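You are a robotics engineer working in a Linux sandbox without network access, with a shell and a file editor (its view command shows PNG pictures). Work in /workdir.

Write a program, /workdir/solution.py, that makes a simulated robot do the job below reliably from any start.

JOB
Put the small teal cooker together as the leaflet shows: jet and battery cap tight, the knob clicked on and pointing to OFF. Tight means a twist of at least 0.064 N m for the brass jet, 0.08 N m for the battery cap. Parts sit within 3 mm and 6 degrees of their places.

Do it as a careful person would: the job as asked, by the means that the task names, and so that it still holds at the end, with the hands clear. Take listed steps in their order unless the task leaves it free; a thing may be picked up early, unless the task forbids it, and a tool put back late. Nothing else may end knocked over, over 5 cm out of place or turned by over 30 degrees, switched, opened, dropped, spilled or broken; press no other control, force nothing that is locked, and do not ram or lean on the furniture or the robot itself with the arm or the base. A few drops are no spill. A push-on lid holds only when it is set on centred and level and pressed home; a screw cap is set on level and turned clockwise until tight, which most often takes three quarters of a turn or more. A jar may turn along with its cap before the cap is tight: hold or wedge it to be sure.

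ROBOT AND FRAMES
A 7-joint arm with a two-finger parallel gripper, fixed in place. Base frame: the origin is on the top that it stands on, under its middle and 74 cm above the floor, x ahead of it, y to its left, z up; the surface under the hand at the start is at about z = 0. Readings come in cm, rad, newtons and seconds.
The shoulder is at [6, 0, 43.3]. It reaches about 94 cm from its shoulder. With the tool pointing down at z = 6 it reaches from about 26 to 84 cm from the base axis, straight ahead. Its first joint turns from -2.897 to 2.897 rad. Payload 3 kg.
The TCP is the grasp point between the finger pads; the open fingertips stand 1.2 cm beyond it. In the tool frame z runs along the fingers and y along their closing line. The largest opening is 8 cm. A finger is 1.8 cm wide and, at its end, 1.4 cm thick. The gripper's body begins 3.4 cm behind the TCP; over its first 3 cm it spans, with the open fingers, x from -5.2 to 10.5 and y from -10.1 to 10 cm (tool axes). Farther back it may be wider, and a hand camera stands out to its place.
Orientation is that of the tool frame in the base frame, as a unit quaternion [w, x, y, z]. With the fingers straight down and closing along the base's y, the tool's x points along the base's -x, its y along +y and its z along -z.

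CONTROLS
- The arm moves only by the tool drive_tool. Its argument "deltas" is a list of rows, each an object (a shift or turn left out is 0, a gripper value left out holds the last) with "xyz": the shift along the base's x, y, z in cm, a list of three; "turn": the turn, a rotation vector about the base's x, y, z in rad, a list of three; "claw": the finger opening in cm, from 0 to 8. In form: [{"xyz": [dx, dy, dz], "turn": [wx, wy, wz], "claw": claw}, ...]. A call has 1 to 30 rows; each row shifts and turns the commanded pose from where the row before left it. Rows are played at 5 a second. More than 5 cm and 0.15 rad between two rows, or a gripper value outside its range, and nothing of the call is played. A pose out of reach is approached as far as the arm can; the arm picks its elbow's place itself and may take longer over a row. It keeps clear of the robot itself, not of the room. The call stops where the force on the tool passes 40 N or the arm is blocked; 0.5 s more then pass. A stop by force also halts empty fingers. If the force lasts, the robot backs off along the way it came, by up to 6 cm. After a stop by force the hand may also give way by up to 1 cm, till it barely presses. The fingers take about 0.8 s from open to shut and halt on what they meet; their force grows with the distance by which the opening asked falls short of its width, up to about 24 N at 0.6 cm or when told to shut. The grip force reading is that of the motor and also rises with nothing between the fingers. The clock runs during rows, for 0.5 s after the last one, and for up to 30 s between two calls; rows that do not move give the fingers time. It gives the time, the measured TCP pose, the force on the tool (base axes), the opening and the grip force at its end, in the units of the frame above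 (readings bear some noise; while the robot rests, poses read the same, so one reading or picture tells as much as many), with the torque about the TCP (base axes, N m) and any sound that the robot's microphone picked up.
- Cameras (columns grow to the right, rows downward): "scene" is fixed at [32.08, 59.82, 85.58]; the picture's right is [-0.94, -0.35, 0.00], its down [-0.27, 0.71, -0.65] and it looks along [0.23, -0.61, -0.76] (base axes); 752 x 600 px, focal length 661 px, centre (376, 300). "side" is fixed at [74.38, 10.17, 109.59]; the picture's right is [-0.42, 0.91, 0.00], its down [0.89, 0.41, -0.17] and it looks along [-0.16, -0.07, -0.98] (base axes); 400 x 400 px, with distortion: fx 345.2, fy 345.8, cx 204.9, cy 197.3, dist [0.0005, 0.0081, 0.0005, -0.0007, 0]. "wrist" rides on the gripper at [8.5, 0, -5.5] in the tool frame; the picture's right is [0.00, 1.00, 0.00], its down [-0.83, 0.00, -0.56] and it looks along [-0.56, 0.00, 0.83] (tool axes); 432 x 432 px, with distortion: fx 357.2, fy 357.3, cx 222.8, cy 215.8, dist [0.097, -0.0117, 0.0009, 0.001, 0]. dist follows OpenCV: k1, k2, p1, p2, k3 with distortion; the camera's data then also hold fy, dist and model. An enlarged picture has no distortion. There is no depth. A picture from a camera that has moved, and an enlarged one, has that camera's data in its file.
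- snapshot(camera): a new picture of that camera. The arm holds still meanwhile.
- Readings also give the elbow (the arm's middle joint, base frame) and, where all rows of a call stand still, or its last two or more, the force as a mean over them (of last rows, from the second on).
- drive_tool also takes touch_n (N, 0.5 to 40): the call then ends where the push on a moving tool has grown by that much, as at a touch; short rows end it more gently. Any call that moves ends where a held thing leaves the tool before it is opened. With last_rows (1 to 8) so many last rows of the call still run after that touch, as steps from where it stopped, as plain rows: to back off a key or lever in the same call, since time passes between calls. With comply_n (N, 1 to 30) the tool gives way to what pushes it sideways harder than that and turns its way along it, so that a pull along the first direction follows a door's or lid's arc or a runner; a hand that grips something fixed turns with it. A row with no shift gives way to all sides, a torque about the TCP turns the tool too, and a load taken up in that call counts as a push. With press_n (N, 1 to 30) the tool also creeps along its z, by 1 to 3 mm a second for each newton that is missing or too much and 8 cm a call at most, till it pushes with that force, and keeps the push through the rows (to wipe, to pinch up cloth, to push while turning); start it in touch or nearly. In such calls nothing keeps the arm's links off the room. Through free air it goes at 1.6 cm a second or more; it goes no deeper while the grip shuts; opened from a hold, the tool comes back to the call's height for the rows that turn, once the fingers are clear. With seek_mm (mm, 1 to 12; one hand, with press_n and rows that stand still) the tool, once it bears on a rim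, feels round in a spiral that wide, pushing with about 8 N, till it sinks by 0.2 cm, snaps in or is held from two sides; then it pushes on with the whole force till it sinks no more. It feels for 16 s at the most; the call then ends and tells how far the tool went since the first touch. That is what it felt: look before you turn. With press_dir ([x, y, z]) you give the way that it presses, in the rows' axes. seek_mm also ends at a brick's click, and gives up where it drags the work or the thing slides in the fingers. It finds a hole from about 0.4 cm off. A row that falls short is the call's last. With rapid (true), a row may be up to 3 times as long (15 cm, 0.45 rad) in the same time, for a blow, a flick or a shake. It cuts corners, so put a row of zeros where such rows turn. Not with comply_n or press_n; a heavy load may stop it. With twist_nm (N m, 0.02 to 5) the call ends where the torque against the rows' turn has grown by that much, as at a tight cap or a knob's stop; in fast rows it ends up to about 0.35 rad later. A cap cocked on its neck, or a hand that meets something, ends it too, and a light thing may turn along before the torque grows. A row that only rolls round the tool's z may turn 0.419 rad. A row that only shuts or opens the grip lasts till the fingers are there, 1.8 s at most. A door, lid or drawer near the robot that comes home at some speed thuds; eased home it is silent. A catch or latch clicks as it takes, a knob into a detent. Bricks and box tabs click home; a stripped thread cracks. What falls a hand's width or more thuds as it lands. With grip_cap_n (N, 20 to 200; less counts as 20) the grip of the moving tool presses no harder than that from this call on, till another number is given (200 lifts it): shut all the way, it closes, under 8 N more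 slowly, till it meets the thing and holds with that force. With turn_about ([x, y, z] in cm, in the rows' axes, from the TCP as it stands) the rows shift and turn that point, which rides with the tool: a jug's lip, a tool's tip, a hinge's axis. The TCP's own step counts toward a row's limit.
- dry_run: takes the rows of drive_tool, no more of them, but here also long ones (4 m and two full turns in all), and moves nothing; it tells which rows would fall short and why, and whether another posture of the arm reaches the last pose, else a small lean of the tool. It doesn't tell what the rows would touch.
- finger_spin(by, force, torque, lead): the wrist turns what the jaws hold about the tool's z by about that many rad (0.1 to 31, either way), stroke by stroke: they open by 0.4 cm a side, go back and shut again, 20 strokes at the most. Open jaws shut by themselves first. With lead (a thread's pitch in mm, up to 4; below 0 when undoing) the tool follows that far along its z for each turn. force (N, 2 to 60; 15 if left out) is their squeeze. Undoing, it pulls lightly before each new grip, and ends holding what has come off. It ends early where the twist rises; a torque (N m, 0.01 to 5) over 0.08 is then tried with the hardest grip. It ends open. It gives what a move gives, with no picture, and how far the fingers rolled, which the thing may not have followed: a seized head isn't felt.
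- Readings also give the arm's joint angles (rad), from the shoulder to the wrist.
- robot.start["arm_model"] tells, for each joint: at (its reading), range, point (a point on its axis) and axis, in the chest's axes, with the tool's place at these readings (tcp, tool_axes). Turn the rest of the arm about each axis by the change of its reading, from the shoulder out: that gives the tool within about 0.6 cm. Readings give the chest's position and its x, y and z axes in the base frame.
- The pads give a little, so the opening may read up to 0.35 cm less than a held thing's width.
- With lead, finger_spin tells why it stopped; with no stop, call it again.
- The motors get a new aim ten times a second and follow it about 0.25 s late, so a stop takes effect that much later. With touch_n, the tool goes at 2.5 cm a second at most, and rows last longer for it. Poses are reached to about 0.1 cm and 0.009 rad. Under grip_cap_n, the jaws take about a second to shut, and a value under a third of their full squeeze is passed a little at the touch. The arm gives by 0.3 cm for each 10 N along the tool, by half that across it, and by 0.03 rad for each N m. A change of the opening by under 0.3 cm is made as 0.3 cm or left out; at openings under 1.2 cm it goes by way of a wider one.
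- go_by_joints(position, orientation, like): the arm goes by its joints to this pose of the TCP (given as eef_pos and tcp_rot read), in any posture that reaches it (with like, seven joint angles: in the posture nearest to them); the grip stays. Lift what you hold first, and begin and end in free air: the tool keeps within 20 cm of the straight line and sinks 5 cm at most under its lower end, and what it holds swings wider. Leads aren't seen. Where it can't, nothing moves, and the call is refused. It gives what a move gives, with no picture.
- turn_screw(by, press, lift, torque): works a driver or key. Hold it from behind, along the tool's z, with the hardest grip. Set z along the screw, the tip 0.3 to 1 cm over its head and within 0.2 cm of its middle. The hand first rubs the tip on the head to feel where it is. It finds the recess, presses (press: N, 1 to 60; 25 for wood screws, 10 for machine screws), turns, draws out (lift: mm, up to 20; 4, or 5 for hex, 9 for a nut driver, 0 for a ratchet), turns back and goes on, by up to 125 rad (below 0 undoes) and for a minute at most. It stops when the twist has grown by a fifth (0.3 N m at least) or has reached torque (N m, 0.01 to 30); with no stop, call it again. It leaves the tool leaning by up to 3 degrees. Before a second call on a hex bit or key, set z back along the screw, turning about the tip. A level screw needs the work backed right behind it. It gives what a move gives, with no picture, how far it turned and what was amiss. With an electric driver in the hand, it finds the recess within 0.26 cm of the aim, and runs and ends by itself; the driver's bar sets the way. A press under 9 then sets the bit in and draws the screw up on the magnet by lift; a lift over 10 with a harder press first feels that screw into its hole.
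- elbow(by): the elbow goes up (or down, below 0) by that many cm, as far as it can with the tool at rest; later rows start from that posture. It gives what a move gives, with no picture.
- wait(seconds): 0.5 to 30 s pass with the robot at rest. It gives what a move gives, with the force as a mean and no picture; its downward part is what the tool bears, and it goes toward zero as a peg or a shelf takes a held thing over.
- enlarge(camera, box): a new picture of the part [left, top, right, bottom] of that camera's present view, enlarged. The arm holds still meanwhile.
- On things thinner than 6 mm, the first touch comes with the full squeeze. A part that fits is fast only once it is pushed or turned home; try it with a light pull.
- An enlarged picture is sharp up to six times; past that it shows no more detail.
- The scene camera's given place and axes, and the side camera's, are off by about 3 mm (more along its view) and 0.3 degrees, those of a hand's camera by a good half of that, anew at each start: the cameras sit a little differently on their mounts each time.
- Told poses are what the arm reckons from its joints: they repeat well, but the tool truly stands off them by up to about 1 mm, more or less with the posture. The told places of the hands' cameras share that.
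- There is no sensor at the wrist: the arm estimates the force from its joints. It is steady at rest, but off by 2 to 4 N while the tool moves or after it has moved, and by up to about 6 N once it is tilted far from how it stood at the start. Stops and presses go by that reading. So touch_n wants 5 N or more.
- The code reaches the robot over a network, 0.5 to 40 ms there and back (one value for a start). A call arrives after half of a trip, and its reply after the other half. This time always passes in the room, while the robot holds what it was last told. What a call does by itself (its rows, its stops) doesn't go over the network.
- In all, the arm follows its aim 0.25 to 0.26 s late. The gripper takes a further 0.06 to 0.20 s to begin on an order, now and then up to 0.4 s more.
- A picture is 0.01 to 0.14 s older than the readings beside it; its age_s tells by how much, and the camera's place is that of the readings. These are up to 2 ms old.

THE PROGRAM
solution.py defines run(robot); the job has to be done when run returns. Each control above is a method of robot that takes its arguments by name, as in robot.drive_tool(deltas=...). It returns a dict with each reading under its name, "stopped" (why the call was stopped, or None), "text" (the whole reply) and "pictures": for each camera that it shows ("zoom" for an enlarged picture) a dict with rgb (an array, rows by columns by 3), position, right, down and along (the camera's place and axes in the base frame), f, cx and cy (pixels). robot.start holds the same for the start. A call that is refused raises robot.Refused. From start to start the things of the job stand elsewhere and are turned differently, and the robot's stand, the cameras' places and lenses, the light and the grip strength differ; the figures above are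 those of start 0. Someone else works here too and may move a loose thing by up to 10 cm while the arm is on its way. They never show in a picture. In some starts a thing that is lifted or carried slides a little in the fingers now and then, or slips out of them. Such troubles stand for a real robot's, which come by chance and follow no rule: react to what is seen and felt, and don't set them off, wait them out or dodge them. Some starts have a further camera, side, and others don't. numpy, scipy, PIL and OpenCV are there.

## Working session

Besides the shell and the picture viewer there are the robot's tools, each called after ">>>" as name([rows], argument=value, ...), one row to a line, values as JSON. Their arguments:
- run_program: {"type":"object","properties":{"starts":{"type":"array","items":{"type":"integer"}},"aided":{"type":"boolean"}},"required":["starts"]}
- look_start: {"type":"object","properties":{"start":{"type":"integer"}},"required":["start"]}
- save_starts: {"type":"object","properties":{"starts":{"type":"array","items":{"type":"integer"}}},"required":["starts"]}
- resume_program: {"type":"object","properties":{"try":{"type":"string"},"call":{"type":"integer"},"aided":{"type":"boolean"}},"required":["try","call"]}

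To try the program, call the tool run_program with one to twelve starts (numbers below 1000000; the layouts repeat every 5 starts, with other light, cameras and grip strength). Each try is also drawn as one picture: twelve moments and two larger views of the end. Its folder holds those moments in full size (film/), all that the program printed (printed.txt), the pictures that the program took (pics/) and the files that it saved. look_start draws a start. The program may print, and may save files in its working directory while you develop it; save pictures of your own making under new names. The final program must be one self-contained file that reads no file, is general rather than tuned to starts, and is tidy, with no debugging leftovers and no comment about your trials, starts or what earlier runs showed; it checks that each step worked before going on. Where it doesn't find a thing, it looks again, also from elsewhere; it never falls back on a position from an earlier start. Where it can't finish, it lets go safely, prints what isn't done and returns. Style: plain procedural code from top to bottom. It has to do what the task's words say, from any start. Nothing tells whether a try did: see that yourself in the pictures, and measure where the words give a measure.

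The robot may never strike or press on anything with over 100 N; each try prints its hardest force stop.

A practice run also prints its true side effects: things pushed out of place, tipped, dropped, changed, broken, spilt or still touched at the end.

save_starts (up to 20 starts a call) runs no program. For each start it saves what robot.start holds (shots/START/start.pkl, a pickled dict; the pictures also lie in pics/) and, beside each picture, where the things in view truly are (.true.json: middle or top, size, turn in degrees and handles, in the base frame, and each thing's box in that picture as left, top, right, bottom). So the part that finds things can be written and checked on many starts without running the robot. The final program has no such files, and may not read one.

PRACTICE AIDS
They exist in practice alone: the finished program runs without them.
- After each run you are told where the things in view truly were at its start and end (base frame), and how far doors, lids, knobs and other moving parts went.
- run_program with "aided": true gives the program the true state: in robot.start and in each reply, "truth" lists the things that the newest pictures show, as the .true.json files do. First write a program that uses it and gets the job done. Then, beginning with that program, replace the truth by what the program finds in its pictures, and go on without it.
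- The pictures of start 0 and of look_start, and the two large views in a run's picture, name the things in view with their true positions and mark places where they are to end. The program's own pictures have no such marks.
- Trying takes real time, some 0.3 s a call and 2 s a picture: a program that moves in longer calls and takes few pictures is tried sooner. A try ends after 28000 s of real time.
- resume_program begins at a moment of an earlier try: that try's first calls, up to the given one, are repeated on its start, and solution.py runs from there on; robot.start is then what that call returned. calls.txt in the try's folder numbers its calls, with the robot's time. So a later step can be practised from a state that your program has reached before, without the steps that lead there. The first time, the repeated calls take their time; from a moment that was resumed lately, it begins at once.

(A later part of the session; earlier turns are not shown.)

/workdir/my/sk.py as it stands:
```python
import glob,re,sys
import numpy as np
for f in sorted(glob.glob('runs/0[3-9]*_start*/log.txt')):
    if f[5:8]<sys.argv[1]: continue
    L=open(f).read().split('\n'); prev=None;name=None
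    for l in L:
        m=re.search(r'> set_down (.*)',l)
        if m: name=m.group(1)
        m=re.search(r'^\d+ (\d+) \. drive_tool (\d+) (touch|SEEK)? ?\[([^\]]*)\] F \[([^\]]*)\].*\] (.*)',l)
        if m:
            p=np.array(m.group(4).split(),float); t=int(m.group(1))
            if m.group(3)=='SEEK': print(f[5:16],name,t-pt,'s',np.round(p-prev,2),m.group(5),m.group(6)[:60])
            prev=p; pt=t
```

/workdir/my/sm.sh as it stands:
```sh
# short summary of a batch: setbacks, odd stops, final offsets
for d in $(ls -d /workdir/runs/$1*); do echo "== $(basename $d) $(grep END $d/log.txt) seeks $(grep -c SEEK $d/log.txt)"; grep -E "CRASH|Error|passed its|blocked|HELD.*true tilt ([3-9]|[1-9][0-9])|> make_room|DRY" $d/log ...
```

>>> run_program(starts=[70,71,72,73,74,75,76,77,78,79,80,81], aided=true)

```text
start 70: the program ran to its end; ended at 712 s after 399 calls; force stops 0; side effects: none; picture: runs/047_start70/film.png
truly, at the start (base frame, cm): small teal cooker middle [49.9, -8.3, 4.2], turned 136.0 degrees; mixing tube middle [39.9, 11.6, 3.1], turned 138.0 degrees; copper air collar middle [33.7, 16.9, 1.7], turned 138.0 degrees; spill dish middle [27.7, 5.4, 1.8], turned 138.0 degrees; burner cup middle [26.2, 22.3, 2.1], turned 138.0 degrees; brass flame ring middle [42.1, 19.8, 1.9], turned 138.0 degrees; black burner disc middle [35.0, 25.9, 1.7], turned 138.0 degrees; black pot rest middle [65.6, -31.6, 4.3], turned 135.0 degrees; spark battery middle [15.4, 11.0, 3.5], turned 138.0 degrees; chrome dial ring middle [83.0, -25.7, 1.5], turned 135.0 degrees; brass jet middle [71.0, -13.7, 1.9], turned 135.0 degrees; battery cap middle [20.0, 16.0, 2.4], turned 138.0 degrees; pointer knob middle [76.9, -19.6, 2.3],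 turned 135.0 degrees; cooker leaflet middle [29.3, -29.4, 13.3], turned 132.0 degrees; cooker parts board middle [69.4, -27.7, 0.5], turned 135.0 degrees; cooker parts board middle [30.0, 14.0, 1.1], turned 138.0 degrees
truly, at the end (base frame, cm): small teal cooker middle [49.9, -8.3, 4.2], turned 136.0 degrees; mixing tube middle [48.7, -9.6, 6.1], turned 137.0 degrees; copper air collar middle [48.8, -9.6, 5.1], turned 94.0 degrees; spill dish middle [48.6, -9.6, 6.3], turned 142.0 degrees; burner cup middle [48.8, -9.6, 8.3], turned 74.0 degrees; brass flame ring middle [48.8, -9.6, 9.6], turned 94.0 degrees; black burner disc middle [48.9, -9.6, 10.5], turned 84.0 degrees; black pot rest middle [48.7, -9.7, 9.5], turned -44.0 degrees; spark battery middle [63.2, -4.6, 6.5], turned 171.0 degrees; chrome dial ring middle [53.3, 5.2, 6.7], turned -20.0 degrees; brass jet middle [48.6, -9.6, 5.9], turned -54.0 degrees; battery cap middle [63.3, -4.6, 8.0], turned 121.0 degrees; pointer knob middle [53.2, 5.1, 8.5], turned 136.0 degrees; cooker parts board middle [69.4, -27.7, 0.5], turned 135.0 degrees; cooker leaflet middle [29.3, -29.4, 13.3], turned 132.0 degrees
Setback: the battery cap is not where it was seen.
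The cooker is put together.

start 71: the program ran to its end; ended at 669 s after 396 calls; force stops 0; side effects: none; picture: runs/047_start71/film.png
truly, at the start (base frame, cm): small teal cooker middle [28.3, -40.1, 4.2], turned 87.0 degrees; mixing tube middle [33.9, -20.9, 3.1], turned 90.0 degrees; copper air collar middle [33.7, -12.7, 1.7], turned 90.0 degrees; spill dish middle [21.1, -16.0, 1.8], turned 90.0 degrees; burner cup middle [32.6, -3.6, 2.1], turned 90.0 degrees; brass flame ring middle [41.5, -17.0, 1.9], turned 90.0 degrees; black burner disc middle [41.3, -7.6, 1.7], turned 90.0 degrees; black pot rest middle [23.2, -68.2, 4.3], turned 90.0 degrees; spark battery middle [17.0, -3.2, 3.5], turned 90.0 degrees; chrome dial ring middle [39.8, -76.3, 1.5], turned 90.0 degrees; brass jet middle [39.6, -59.3, 1.9], turned 90.0 degrees; battery cap middle [23.8, -3.1, 2.4], turned 90.0 degrees; pointer knob middle [39.7, -67.6, 2.3], turned 90.0 degrees; cooker leaflet middle [-1.7, -40.5, 13.3], turned 84.0 degrees; cooker parts board middle [28.7, -68.2, 0.5], turned 90.0 degrees
truly, at the end (base frame, cm): small teal cooker middle [28.3, -40.0, 4.2], turned 87.0 degrees; mixing tube middle [26.5, -40.0, 6.1], turned 89.0 degrees; copper air collar middle [26.5, -40.1, 5.1], turned 47.0 degrees; spill dish middle [26.5, -40.0, 6.3], turned 97.0 degrees; burner cup middle [26.5, -40.0, 8.3], turned 37.0 degrees; brass flame ring middle [26.6, -40.0, 9.6], turned 67.0 degrees; black burner disc middle [26.6, -40.0, 10.5], turned 37.0 degrees; black pot rest middle [26.5, -40.1, 9.5], turned -93.0 degrees; spark battery middle [39.8, -47.6, 6.5], turned 108.0 degrees; chrome dial ring middle [40.6, -33.7, 6.7], turned -43.0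 degrees; brass jet middle [26.5, -40.0, 5.9], turned 147.0 degrees; battery cap middle [39.9, -47.6, 8.0], turned 61.0 degrees; pointer knob middle [40.6, -33.6, 8.5], turned 89.0 degrees; cooker parts board middle [28.7, -68.2, 0.5], turned 90.0 degrees; cooker leaflet middle [-1.7, -40.5, 13.3], turned 84.0 degrees
The cooker is put together.

start 72: the program ran to its end; ended at 710 s after 388 calls; force stops 0; side effects: none; picture: runs/047_start72/film.png
truly, at the start (base frame, cm): small teal cooker middle [49.1, -7.9, 4.2], turned 136.0 degrees; mixing tube middle [39.8, 11.4, 3.1], turned 139.0 degrees; copper air collar middle [33.5, 16.7, 1.7], turned 139.0 degrees; spill dish middle [27.6, 5.1, 1.8], turned 139.0 degrees; burner cup middle [26.0, 21.9, 2.1], turned 139.0 degrees; brass flame ring middle [41.9, 19.7, 1.9], turned 139.0 degrees; black burner disc middle [34.7, 25.7, 1.7], turned 139.0 degrees; black pot rest middle [66.0, -30.8, 4.3], turned 136.0 degrees; spark battery middle [15.3, 10.5, 3.5], turned 139.0 degrees; chrome dial ring middle [83.3, -24.7, 1.5], turned 136.0 degrees; brass jet middle [71.2, -12.9, 1.9], turned 136.0 degrees; battery cap middle [19.8, 15.6, 2.4], turned 139.0 degrees; pointer knob middle [77.1, -18.7, 2.3], turned 136.0 degrees; cooker parts board middle [29.9, 13.7, 1.1], turned 139.0 degrees; cooker leaflet middle [29.2, -30.4, 13.3], turned 136.0 degrees
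truly, at the end (base frame, cm): small teal cooker middle [49.0, -7.9, 4.2], turned 136.0 degrees; mixing tube middle [47.8, -9.2, 6.1], turned 136.0 degrees; copper air collar middle [47.8, -9.2, 5.1], turned 95.0 degrees; spill dish middle [47.6, -9.2, 6.3], turned 144.0 degrees; burner cup middle [47.8, -9.2, 8.3], turned 87.0 degrees; brass flame ring middle [47.9, -9.2, 9.6], turned 105.0 degrees; black burner disc middle [48.0, -9.2, 10.5], turned 85.0 degrees; black pot rest middle [47.7, -9.3, 9.5], turned -44.0 degrees; spark battery middle [62.3, -4.1, 6.5], turned 176.0 degrees; chrome dial ring middle [52.3, 5.6, 6.7], turned -26.0 degrees; brass jet middle [47.7, -9.2, 5.9], turned -46.0 degrees; battery cap middle [62.3, -4.2, 8.0], turned 108.0 degrees; pointer knob middle [52.3, 5.6, 8.5], turned 136.0 degrees; cooker parts board middle [69.8, -26.9, 0.5], turned 136.0 degrees; cooker leaflet middle [29.2, -30.4, 13.3], turned 136.0 degrees
Setback: the burner cup is not where it was seen.
The cooker is put together.

start 73: the program ran to its end; ended at 645 s after 370 calls; force stops 0; side effects: none; picture: runs/047_start73/film.png
truly, at the start (base frame, cm): small teal cooker middle [49.8, -6.3, 4.2], turned 140.0 degrees; mixing tube middle [39.6, 11.2, 3.1], turned 134.0 degrees; copper air collar middle [33.8, 16.9, 1.7], turned 134.0 degrees; spill dish middle [26.9, 5.9, 1.8], turned 134.0 degrees; burner cup middle [26.7, 22.8, 2.1], turned 134.0 degrees; brass flame ring middle [42.4, 19.2, 1.9], turned 134.0 degrees; black burner disc middle [35.8, 25.8, 1.7], turned 134.0 degrees; black pot rest middle [66.0, -31.4, 4.3], turned 134.0 degrees; spark battery middle [15.1, 12.4, 3.5], turned 134.0 degrees; chrome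 dial ring middle [83.6, -25.9, 1.5], turned 134.0 degrees; brass jet middle [71.8, -13.6, 1.9], turned 134.0 degrees; battery cap middle [20.0, 17.1, 2.4], turned 134.0 degrees; pointer knob middle [77.5, -19.6, 2.3], turned 134.0 degrees; cooker parts board middle [29.9, 14.3, 1.1], turned 134.0 degrees
truly, at the end (base frame, cm): small teal cooker middle [49.8, -6.3, 4.2], turned 140.0 degrees; mixing tube middle [48.6, -7.7, 6.1], turned 49.0 degrees; copper air collar middle [48.6, -7.7, 5.1], turned 93.0 degrees; spill dish middle [48.5, -7.7, 6.3], turned 73.0 degrees; burner cup middle [48.6, -7.7, 8.3], turned 73.0 degrees; brass flame ring middle [48.7, -7.7, 9.6], turned 135.0 degrees; black burner disc middle [48.7, -7.7, 10.5], turned 84.0 degrees; black pot rest middle [48.5, -7.8, 9.5], turned -40.0 degrees; spark battery middle [62.8, -1.6, 6.5], turned 176.0 degrees; chrome dial ring middle [52.2, 7.5, 6.7], turned -17.0 degrees; brass jet middle [48.6, -7.7, 5.9], turned -160.0 degrees; battery cap middle [62.8, -1.6, 8.0], turned 99.0 degrees; pointer knob middle [52.1, 7.4, 8.5], turned 140.0 degrees; cooker parts board middle [70.0, -27.6, 0.5], turned 134.0 degrees; cooker leaflet middle [26.3, -29.9, 13.3], turned 130.0 degrees
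The cooker is put together.

start 74: the program ran to its end; ended at 803 s after 461 calls; force stops 0; side effects: none; picture: runs/047_start74/film.png
truly, at the start (base frame, cm): small teal cooker middle [28.6, -39.1, 4.2], turned 89.0 degrees; mixing tube middle [35.5, -19.5, 3.1], turned 91.0 degrees; copper air collar middle [35.1, -11.3, 1.7], turned 91.0 degrees; spill dish middle [22.6, -14.7, 1.8], turned 91.0 degrees; burner cup middle [34.0, -2.2, 2.1], turned 91.0 degrees; brass flame ring middle [43.0, -15.5, 1.9], turned 91.0 degrees; black burner disc middle [42.6, -6.1, 1.7], turned 91.0 degrees; black pot rest middle [23.5, -67.2, 4.3], turned 90.0 degrees; spark battery middle [18.4, -1.9, 3.5], turned 91.0 degrees; chrome dial ring middle [40.0, -75.3, 1.5], turned 90.0 degrees; brass jet middle [39.9, -58.3, 1.9], turned 90.0 degrees; battery cap middle [25.2, -1.8, 2.4], turned 91.0 degrees; pointer knob middle [39.9, -66.6, 2.3], turned 90.0 degrees; cooker leaflet middle [-4.0, -42.4, 13.3], turned 100.0 degrees
truly, at the end (base frame, cm): small teal cooker middle [28.5, -39.0, 4.2], turned 89.0 degrees; mixing tube middle [26.7, -39.0, 6.1], turned 89.0 degrees; copper air collar middle [26.7, -39.0, 5.1], turned 50.0 degrees; spill dish middle [26.7, -39.0, 6.3], turned 110.0 degrees; burner cup middle [26.7, -39.0, 8.3], turned 31.0 degrees; brass flame ring middle [26.7, -39.0, 9.6], turned 60.0 degrees; black burner disc middle [26.7, -39.1, 10.5], turned 37.0 degrees; black pot rest middle [26.7, -39.1, 9.5], turned -91.0 degrees; spark battery middle [40.4, -46.3, 6.5], turned 111.0 degrees; chrome dial ring middle [40.6, -32.3, 6.7], turned -35.0 degrees; brass jet middle [26.7, -39.0, 5.9], turned 150.0 degrees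; battery cap middle [40.4, -46.2, 8.0], turned 54.0 degrees; pointer knob middle [40.6, -32.2, 8.5], turned 90.0 degrees; cooker parts board middle [29.0, -67.2, 0.5], turned 90.0 degrees; cooker leaflet middle [-4.0, -42.4, 13.3], turned 100.0 degrees
Setback: the burner cup slipped out of the fingers.
Setback: the burner disc slipped out of the fingers.
Setback: the knob does not lie as it should.
The cooker is put together.

start 75: the program ran to its end; ended at 641 s after 371 calls; force stops 0; side effects: none; picture: runs/047_start75/film.png
truly, at the start (base frame, cm): small teal cooker middle [49.9, -8.3, 4.2], turned 136.0 degrees; mixing tube middle [39.9, 11.6, 3.1], turned 138.0 degrees; copper air collar middle [33.7, 16.9, 1.7], turned 138.0 degrees; spill dish middle [27.7, 5.4, 1.8], turned 138.0 degrees; burner cup middle [26.2, 22.3, 2.1], turned 138.0 degrees; brass flame ring middle [42.1, 19.8, 1.9], turned 138.0 degrees; black burner disc middle [35.0, 25.9, 1.7], turned 138.0 degrees; black pot rest middle [65.6, -31.6, 4.3], turned 135.0 degrees; spark battery middle [15.4, 11.0, 3.5], turned 138.0 degrees; chrome dial ring middle [83.0, -25.7, 1.5], turned 135.0 degrees; brass jet middle [71.0, -13.7, 1.9], turned 135.0 degrees; battery cap middle [20.0, 16.0, 2.4], turned 138.0 degrees; pointer knob middle [76.9, -19.6, 2.3], turned 135.0 degrees; cooker leaflet middle [29.3, -29.4, 13.3], turned 132.0 degrees; cooker parts board middle [69.4, -27.7, 0.5], turned 135.0 degrees
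truly, at the end (base frame, cm): small teal cooker middle [49.9, -8.3, 4.2], turned 136.0 degrees; mixing tube middle [48.7, -9.6, 6.1], turned 136.0 degrees; copper air collar middle [48.8, -9.6, 5.1], turned 94.0 degrees; spill dish middle [48.7, -9.6, 6.3], turned 144.0 degrees; burner cup middle [48.8, -9.6, 8.3], turned 74.0 degrees; brass flame ring middle [48.8, -9.7, 9.6], turned 94.0 degrees; black burner disc middle [48.7, -9.7, 10.5], turned 84.0 degrees; black pot rest middle [48.6, -9.7, 9.5], turned -44.0 degrees; spark battery middle [63.3, -4.6, 6.5], turned 174.0 degrees; chrome dial ring middle [53.3, 5.1, 6.7], turned -19.0 degrees; brass jet middle [48.7, -9.6, 5.9], turned 137.0 degrees; battery cap middle [63.3, -4.6, 8.0], turned 98.0 degrees; pointer knob middle [53.3, 5.2, 8.5], turned 136.0 degrees; cooker parts board middle [69.4, -27.7, 0.5], turned 135.0 degrees; cooker leaflet middle [29.3, -29.4, 13.3], turned 132.0 degrees
The cooker is put together.

start 76: the program ran to its end; ended at 648 s after 391 calls; force stops 0; side effects: none; picture: runs/047_start76/film.png
truly, at the start (base frame, cm): small teal cooker middle [28.3, -40.1, 4.2], turned 87.0 degrees; mixing tube middle [33.9, -20.9, 3.1], turned 90.0 degrees; copper air collar middle [33.7, -12.7, 1.7], turned 90.0 degrees; spill dish middle [21.1, -16.0, 1.8], turned 90.0 degrees; burner cup middle [32.6, -3.6, 2.1], turned 90.0 degrees; brass flame ring middle [41.5, -17.0, 1.9], turned 90.0 degrees; black burner disc middle [41.3, -7.6, 1.7], turned 90.0 degrees; black pot rest middle [23.2, -68.2, 4.3], turned 90.0 degrees; spark battery middle [17.0, -3.2, 3.5], turned 90.0 degrees; chrome dial ring middle [39.8, -76.3, 1.5], turned 90.0 degrees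; brass jet middle [39.6, -59.3, 1.9], turned 90.0 degrees; battery cap middle [23.8, -3.1, 2.4], turned 90.0 degrees; pointer knob middle [39.7, -67.6, 2.3], turned 90.0 degrees; cooker leaflet middle [-1.7, -40.5, 13.3], turned 84.0 degrees; cooker parts board middle [28.7, -68.2, 0.5], turned 90.0 degrees
truly, at the end (base frame, cm): small teal cooker middle [28.3, -40.0, 4.2], turned 87.0 degrees; mixing tube middle [26.5, -39.9, 6.1], turned 87.0 degrees; copper air collar middle [26.5, -39.8, 5.1], turned 47.0 degrees; spill dish middle [26.5, -39.9, 6.3], turned 97.0 degrees; burner cup middle [26.6, -39.9, 8.3], turned 36.0 degrees; brass flame ring middle [26.6, -39.9, 9.6], turned 68.0 degrees; black burner disc middle [26.5, -40.0, 10.5], turned 37.0 degrees; black pot rest middle [26.5, -40.0, 9.5], turned -92.0 degrees; spark battery middle [39.9, -47.6, 6.5], turned 107.0 degrees; chrome dial ring middle [40.6, -33.7, 6.7], turned -42.0 degrees; brass jet middle [26.5, -40.0, 5.9], turned 147.0 degrees; battery cap middle [39.9, -47.6, 8.0], turned 60.0 degrees; pointer knob middle [40.6, -33.7, 8.5], turned 89.0 degrees; cooker parts board middle [28.7, -68.2, 0.5], turned 90.0 degrees; cooker leaflet middle [-1.7, -40.5, 13.3], turned 84.0 degrees
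The cooker is put together.

start 77: the program ran to its end; ended at 683 s after 384 calls; force stops 0; side effects: none; picture: runs/047_start77/film.png
truly, at the start (base frame, cm): small teal cooker middle [49.1, -7.9, 4.2], turned 136.0 degrees; mixing tube middle [39.8, 11.4, 3.1], turned 139.0 degrees; copper air collar middle [33.5, 16.7, 1.7], turned 139.0 degrees; spill dish middle [27.6, 5.1, 1.8], turned 139.0 degrees; burner cup middle [26.0, 21.9, 2.1], turned 139.0 degrees; brass flame ring middle [41.9, 19.7, 1.9], turned 139.0 degrees; black burner disc middle [34.7, 25.7, 1.7], turned 139.0 degrees; black pot rest middle [66.0, -30.8, 4.3], turned 136.0 degrees; spark battery middle [15.3, 10.5, 3.5], turned 139.0 degrees; chrome dial ring middle [83.3, -24.7, 1.5], turned 136.0 degrees; brass jet middle [71.2, -12.9, 1.9], turned 136.0 degrees; battery cap middle [19.8, 15.6, 2.4], turned 139.0 degrees; pointer knob middle [77.1, -18.7, 2.3], turned 136.0 degrees; cooker leaflet middle [29.2, -30.4, 13.3], turned 136.0 degrees
truly, at the end (base frame, cm): small teal cooker middle [49.2, -7.9, 4.2], turned 136.0 degrees; mixing tube middle [48.0, -9.2, 6.1], turned 136.0 degrees; copper air collar middle [48.0, -9.2, 5.1], turned 95.0 degrees; spill dish middle [47.9, -9.2, 6.3], turned 144.0 degrees; burner cup middle [47.9, -9.2, 8.3], turned 75.0 degrees; brass flame ring middle [47.9, -9.2, 9.6], turned 37.0 degrees; black burner disc middle [47.8, -9.1, 10.5], turned 85.0 degrees; black pot rest middle [47.8, -9.1, 9.5], turned -44.0 degrees; spark battery middle [62.5, -4.1, 6.5], turned 175.0 degrees; chrome dial ring middle [52.3, 5.7, 6.7], turned -18.0 degrees; brass jet middle [47.9, -9.2, 5.9], turned -41.0 degrees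; battery cap middle [62.5, -4.1, 8.0], turned 108.0 degrees; pointer knob middle [52.4, 5.6, 8.5], turned 138.0 degrees; cooker parts board middle [69.8, -26.9, 0.5], turned 136.0 degrees; cooker leaflet middle [29.2, -30.4, 13.3], turned 136.0 degrees
Setback: the flame ring is not where it was seen.
The cooker is put together.

start 78: the program ran to its end; ended at 711 s after 392 calls; force stops 0; side effects: none; picture: runs/047_start78/film.png
truly, at the start (base frame, cm): small teal cooker middle [49.8, -6.2, 4.2], turned 140.0 degrees; mixing tube middle [39.6, 11.2, 3.1], turned 134.0 degrees; copper air collar middle [33.7, 17.0, 1.7], turned 134.0 degrees; spill dish middle [26.9, 5.9, 1.8], turned 134.0 degrees; burner cup middle [26.7, 22.8, 2.1], turned 134.0 degrees; brass flame ring middle [42.4, 19.2, 1.9], turned 134.0 degrees; black burner disc middle [35.8, 25.8, 1.7], turned 134.0 degrees; black pot rest middle [66.0, -31.4, 4.3], turned 134.0 degrees; spark battery middle [15.1, 12.4, 3.5], turned 134.0 degrees; chrome dial ring middle [83.6, -25.8, 1.5], turned 134.0 degrees; brass jet middle [71.8, -13.6, 1.9], turned 134.0 degrees; battery cap middle [20.0, 17.1, 2.4], turned 134.0 degrees; pointer knob middle [77.6, -19.6, 2.3], turned 134.0 degrees; cooker leaflet middle [26.3, -29.8, 13.3], turned 130.0 degrees
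truly, at the end (base frame, cm): small teal cooker middle [49.8, -6.2, 4.2], turned 140.0 degrees; mixing tube middle [48.6, -7.5, 6.1], turned 140.0 degrees; copper air collar middle [48.7, -7.4, 5.1], turned 94.0 degrees; spill dish middle [48.6, -7.6, 6.3], turned 74.0 degrees; burner cup middle [48.7, -7.5, 8.3], turned 74.0 degrees; brass flame ring middle [48.7, -7.5, 9.6], turned 134.0 degrees; black burner disc middle [48.7, -7.6, 10.5], turned 84.0 degrees; black pot rest middle [48.7, -7.6, 9.5], turned -40.0 degrees; spark battery middle [62.9, -1.6, 6.5], turned 176.0 degrees; chrome dial ring middle [52.1, 7.4, 6.7], turned -16.0 degrees; brass jet middle [48.6, -7.6, 5.9], turned -161.0 degrees; battery cap middle [62.8, -1.5, 8.0], turned 100.0 degrees; pointer knob middle [52.1, 7.5, 8.5], turned 140.0 degrees; cooker parts board middle [70.0, -27.6, 0.5], turned 134.0 degrees; cooker leaflet middle [26.3, -29.8, 13.3], turned 130.0 degrees
Setback: the mixing tube is not where it was seen.
The cooker is put together.

start 79: the program ran to its end; ended at 644 s after 372 calls; force stops 0; side effects: none; picture: runs/047_start79/film.png
truly, at the start (base frame, cm): small teal cooker middle [28.6, -39.1, 4.2], turned 89.0 degrees; mixing tube middle [35.5, -19.5, 3.1], turned 91.0 degrees; copper air collar middle [35.1, -11.3, 1.7], turned 91.0 degrees; spill dish middle [22.6, -14.7, 1.8], turned 91.0 degrees; burner cup middle [34.0, -2.2, 2.1], turned 91.0 degrees; brass flame ring middle [43.0, -15.5, 1.9], turned 91.0 degrees; black burner disc middle [42.6, -6.1, 1.7], turned 91.0 degrees; black pot rest middle [23.5, -67.2, 4.3], turned 90.0 degrees; spark battery middle [18.4, -1.9, 3.5], turned 91.0 degrees; chrome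 dial ring middle [40.0, -75.3, 1.5], turned 90.0 degrees; brass jet middle [39.9, -58.3, 1.9], turned 90.0 degrees; battery cap middle [25.2, -1.8, 2.4], turned 91.0 degrees; pointer knob middle [39.9, -66.6, 2.3], turned 90.0 degrees; cooker parts board middle [29.0, -67.2, 0.5], turned 90.0 degrees; cooker parts board middle [30.5, -10.5, 1.1], turned 91.0 degrees; cooker leaflet middle [-4.0, -42.4, 13.3], turned 100.0 degrees
truly, at the end (base frame, cm): small teal cooker middle [28.7, -39.0, 4.2], turned 89.0 degrees; mixing tube middle [26.8, -38.9, 6.1], turned 89.0 degrees; copper air collar middle [26.8, -39.0, 5.1], turned 50.0 degrees; spill dish middle [26.8, -39.0, 6.3], turned 100.0 degrees; burner cup middle [26.7, -38.9, 8.3], turned 30.0 degrees; brass flame ring middle [26.7, -38.9, 9.6], turned 60.0 degrees; black burner disc middle [26.8, -38.8, 10.5], turned 40.0 degrees; black pot rest middle [26.8, -39.0, 9.5], turned -91.0 degrees; spark battery middle [40.5, -46.2, 6.5], turned 112.0 degrees; chrome dial ring middle [40.7, -32.2, 6.7], turned -41.0 degrees; brass jet middle [26.8, -39.0, 5.9], turned 177.0 degrees; battery cap middle [40.5, -46.2, 8.0], turned 54.0 degrees; pointer knob middle [40.7, -32.2, 8.5], turned 88.0 degrees; cooker parts board middle [29.0, -67.2, 0.5], turned 90.0 degrees; cooker leaflet middle [-4.0, -42.4, 13.3], turned 100.0 degrees
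The cooker is put together.

start 80: the program ran to its end; ended at 642 s after 370 calls; force stops 1, the hardest at 40 N; side effects: none; picture: runs/047_start80/film.png
truly, at the start (base frame, cm): small teal cooker middle [49.9, -8.3, 4.2], turned 136.0 degrees; mixing tube middle [39.9, 11.6, 3.1], turned 138.0 degrees; copper air collar middle [33.7, 16.9, 1.7], turned 138.0 degrees; spill dish middle [27.7, 5.4, 1.8], turned 138.0 degrees; burner cup middle [26.2, 22.3, 2.1], turned 138.0 degrees; brass flame ring middle [42.1, 19.8, 1.9], turned 138.0 degrees; black burner disc middle [35.0, 25.9, 1.7], turned 138.0 degrees; black pot rest middle [65.6, -31.6, 4.3], turned 135.0 degrees; spark battery middle [15.4, 11.0, 3.5], turned 138.0 degrees; chrome dial ring middle [83.0, -25.7, 1.5], turned 135.0 degrees; brass jet middle [71.0, -13.7, 1.9], turned 135.0 degrees; battery cap middle [20.0, 16.0, 2.4], turned 138.0 degrees; pointer knob middle [76.9, -19.6, 2.3], turned 135.0 degrees; cooker parts board middle [30.0, 14.0, 1.1], turned 138.0 degrees
truly, at the end (base frame, cm): small teal cooker middle [49.9, -8.3, 4.2], turned 136.0 degrees; mixing tube middle [48.5, -9.7, 6.1], turned 136.0 degrees; copper air collar middle [48.6, -9.7, 5.1], turned 94.0 degrees; spill dish middle [48.6, -9.7, 6.3], turned 144.0 degrees; burner cup middle [48.5, -9.7, 8.3], turned 74.0 degrees; brass flame ring middle [48.5, -9.8, 9.6], turned 94.0 degrees; black burner disc middle [48.5, -9.8, 10.5], turned 84.0 degrees; black pot rest middle [48.6, -9.7, 9.5], turned -44.0 degrees; spark battery middle [63.3, -4.7, 6.5], turned 175.0 degrees; chrome dial ring middle [53.2, 5.1, 6.7], turned -20.0 degrees; brass jet middle [48.6, -9.6, 5.9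], turned -41.0 degrees; battery cap middle [63.3, -4.7, 8.0], turned 86.0 degrees; pointer knob middle [53.3, 5.1, 8.5], turned 137.0 degrees; cooker parts board middle [69.4, -27.7, 0.5], turned 135.0 degrees; cooker leaflet middle [29.3, -29.4, 13.3], turned 132.0 degrees
The cooker is put together.

start 81: the program ran to its end; ended at 663 s after 388 calls; force stops 0; side effects: none; picture: runs/047_start81/film.png
truly, at the start (base frame, cm): small teal cooker middle [28.3, -40.1, 4.2], turned 87.0 degrees; mixing tube middle [33.9, -20.9, 3.1], turned 90.0 degrees; copper air collar middle [33.7, -12.7, 1.7], turned 90.0 degrees; spill dish middle [21.1, -15.9, 1.8], turned 90.0 degrees; burner cup middle [32.6, -3.6, 2.1], turned 90.0 degrees; brass flame ring middle [41.5, -17.0, 1.9], turned 90.0 degrees; black burner disc middle [41.3, -7.6, 1.7], turned 90.0 degrees; black pot rest middle [23.2, -68.2, 4.3], turned 90.0 degrees; spark battery middle [17.0, -3.2, 3.5], turned 90.0 degrees; chrome dial ring middle [39.8, -76.3, 1.5], turned 90.0 degrees; brass jet middle [39.6, -59.3, 1.9], turned 90.0 degrees; battery cap middle [23.8, -3.1, 2.4], turned 90.0 degrees; pointer knob middle [39.7, -67.6, 2.3], turned 90.0 degrees; cooker parts board middle [29.1, -11.9, 1.1], turned 90.0 degrees
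truly, at the end (base frame, cm): small teal cooker middle [28.3, -40.0, 4.2], turned 87.0 degrees; mixing tube middle [26.5, -39.9, 6.1], turned 87.0 degrees; copper air collar middle [26.5, -39.8, 5.1], turned 48.0 degrees; spill dish middle [26.5, -39.9, 6.3], turned 97.0 degrees; burner cup middle [26.5, -39.9, 8.3], turned 37.0 degrees; brass flame ring middle [26.5, -39.9, 9.6], turned 68.0 degrees; black burner disc middle [26.5, -39.9, 10.5], turned 37.0 degrees; black pot rest middle [26.5, -40.0, 9.5], turned -93.0 degrees; spark battery middle [39.9, -47.7, 6.5], turned 108.0 degrees; chrome dial ring middle [40.7, -33.6, 6.7], turned -42.0 degrees; brass jet middle [26.5, -39.9, 5.9], turned 157.0 degrees; battery cap middle [39.9, -47.6, 8.0], turned 58.0 degrees; pointer knob middle [40.6, -33.7, 8.5], turned 87.0 degrees; cooker parts board middle [28.7, -68.2, 0.5], turned 90.0 degrees; cooker leaflet middle [-1.7, -40.5, 13.3], turned 84.0 degrees
The cooker is put together.
```

```bash
cd /workdir; sh my/sm.sh 047 | grep -v "DRY\|make_room"; python3 my/sk.py 047 | grep -v "STOP" | cut -c1-80
```

```text
== 047_start70 399 712 END real 1171 cpu 82 seeks 3
150 287 HELD spill dish err [0.05 -0.03 0.49] true tilt 3 est tilt 2.5 change [0.05 0.02 0.00]
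246 412 HELD battery err [0.19 0.09 0.42] true tilt 5 est tilt 0.4 change [0.00 -0.04 0.00]
248 419 HELD battery err [0.23 0.13 0.39] true tilt 4 est tilt 1.9 change [0.00 -0.01 0.00]
== 047_start71 396 669 END real 1093 cpu 58 seeks 2
== 047_start72 388 710 END real 1160 cpu 101 seeks 1
== 047_start73 370 645 END real 1043 cpu 55 seeks 2
144 272 HELD spill dish err [0.08 -0.01 0.33] true tilt 3 est tilt 2.4 change [0.07 0.06 0.03]
== 047_start74 461 803 END real 1300 cpu 135 seeks 2
== 047_start75 371 640 END real 1031 cpu 56 seeks 0
== 047_start76 391 648 END real 1059 cpu 57 seeks 1
== 047_start77 384 683 END real 1062 cpu 84 seeks 1
55 68 HELD jet err [-0.22 -0.02 0.18] true tilt 6 est tilt 6.0 change [0.03 -0.00 0.08]
== 047_start78 392 711 END real 1118 cpu 97 seeks 2
163 328 HELD spill dish err [-0.00 -0.05 0.55] true tilt 3 est tilt 3.3 change [0.06 0.07 0.03]
== 047_start79 372 644 END real 1078 cpu 56 seeks 1
== 047_start80 370 642 END real 980 cpu 56 seeks 0
339 598 . drive_tool 1  [53.34 5.03 11.06] F [-1.2 -0.5 0.2] op 0.0  heard: snap STOP stopped in row 1: the force on the tool pass
== 047_start81 388 662 END real 993 cpu 56 seeks 0
```

```bash
cd /workdir && ls && wc -l src/*.py && cat my/build.sh
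```

```text
my
pics
runs
shots
solution.py
src
src_ctx4
src_ctx6
src_ctx7
start0
  105 src/a_head.py
  147 src/b_shapes.py
  258 src/c_arm.py
  175 src/d_vision.py
  421 src/e_look.py
  476 src/f_steps.py
 1582 total
cd /workdir; cat src/[a-z]_*.py > my/final.py
if [ "$1" = final ]; then cp my/final.py solution.py; else cat my/final.py my/dev.py $1 > solution.py; fi
python3 -m pyflakes my/final.py 2>/dev/null; python3 -c "import ast;ast.parse(open('solution.py').read())"; wc -l my/final.py
```

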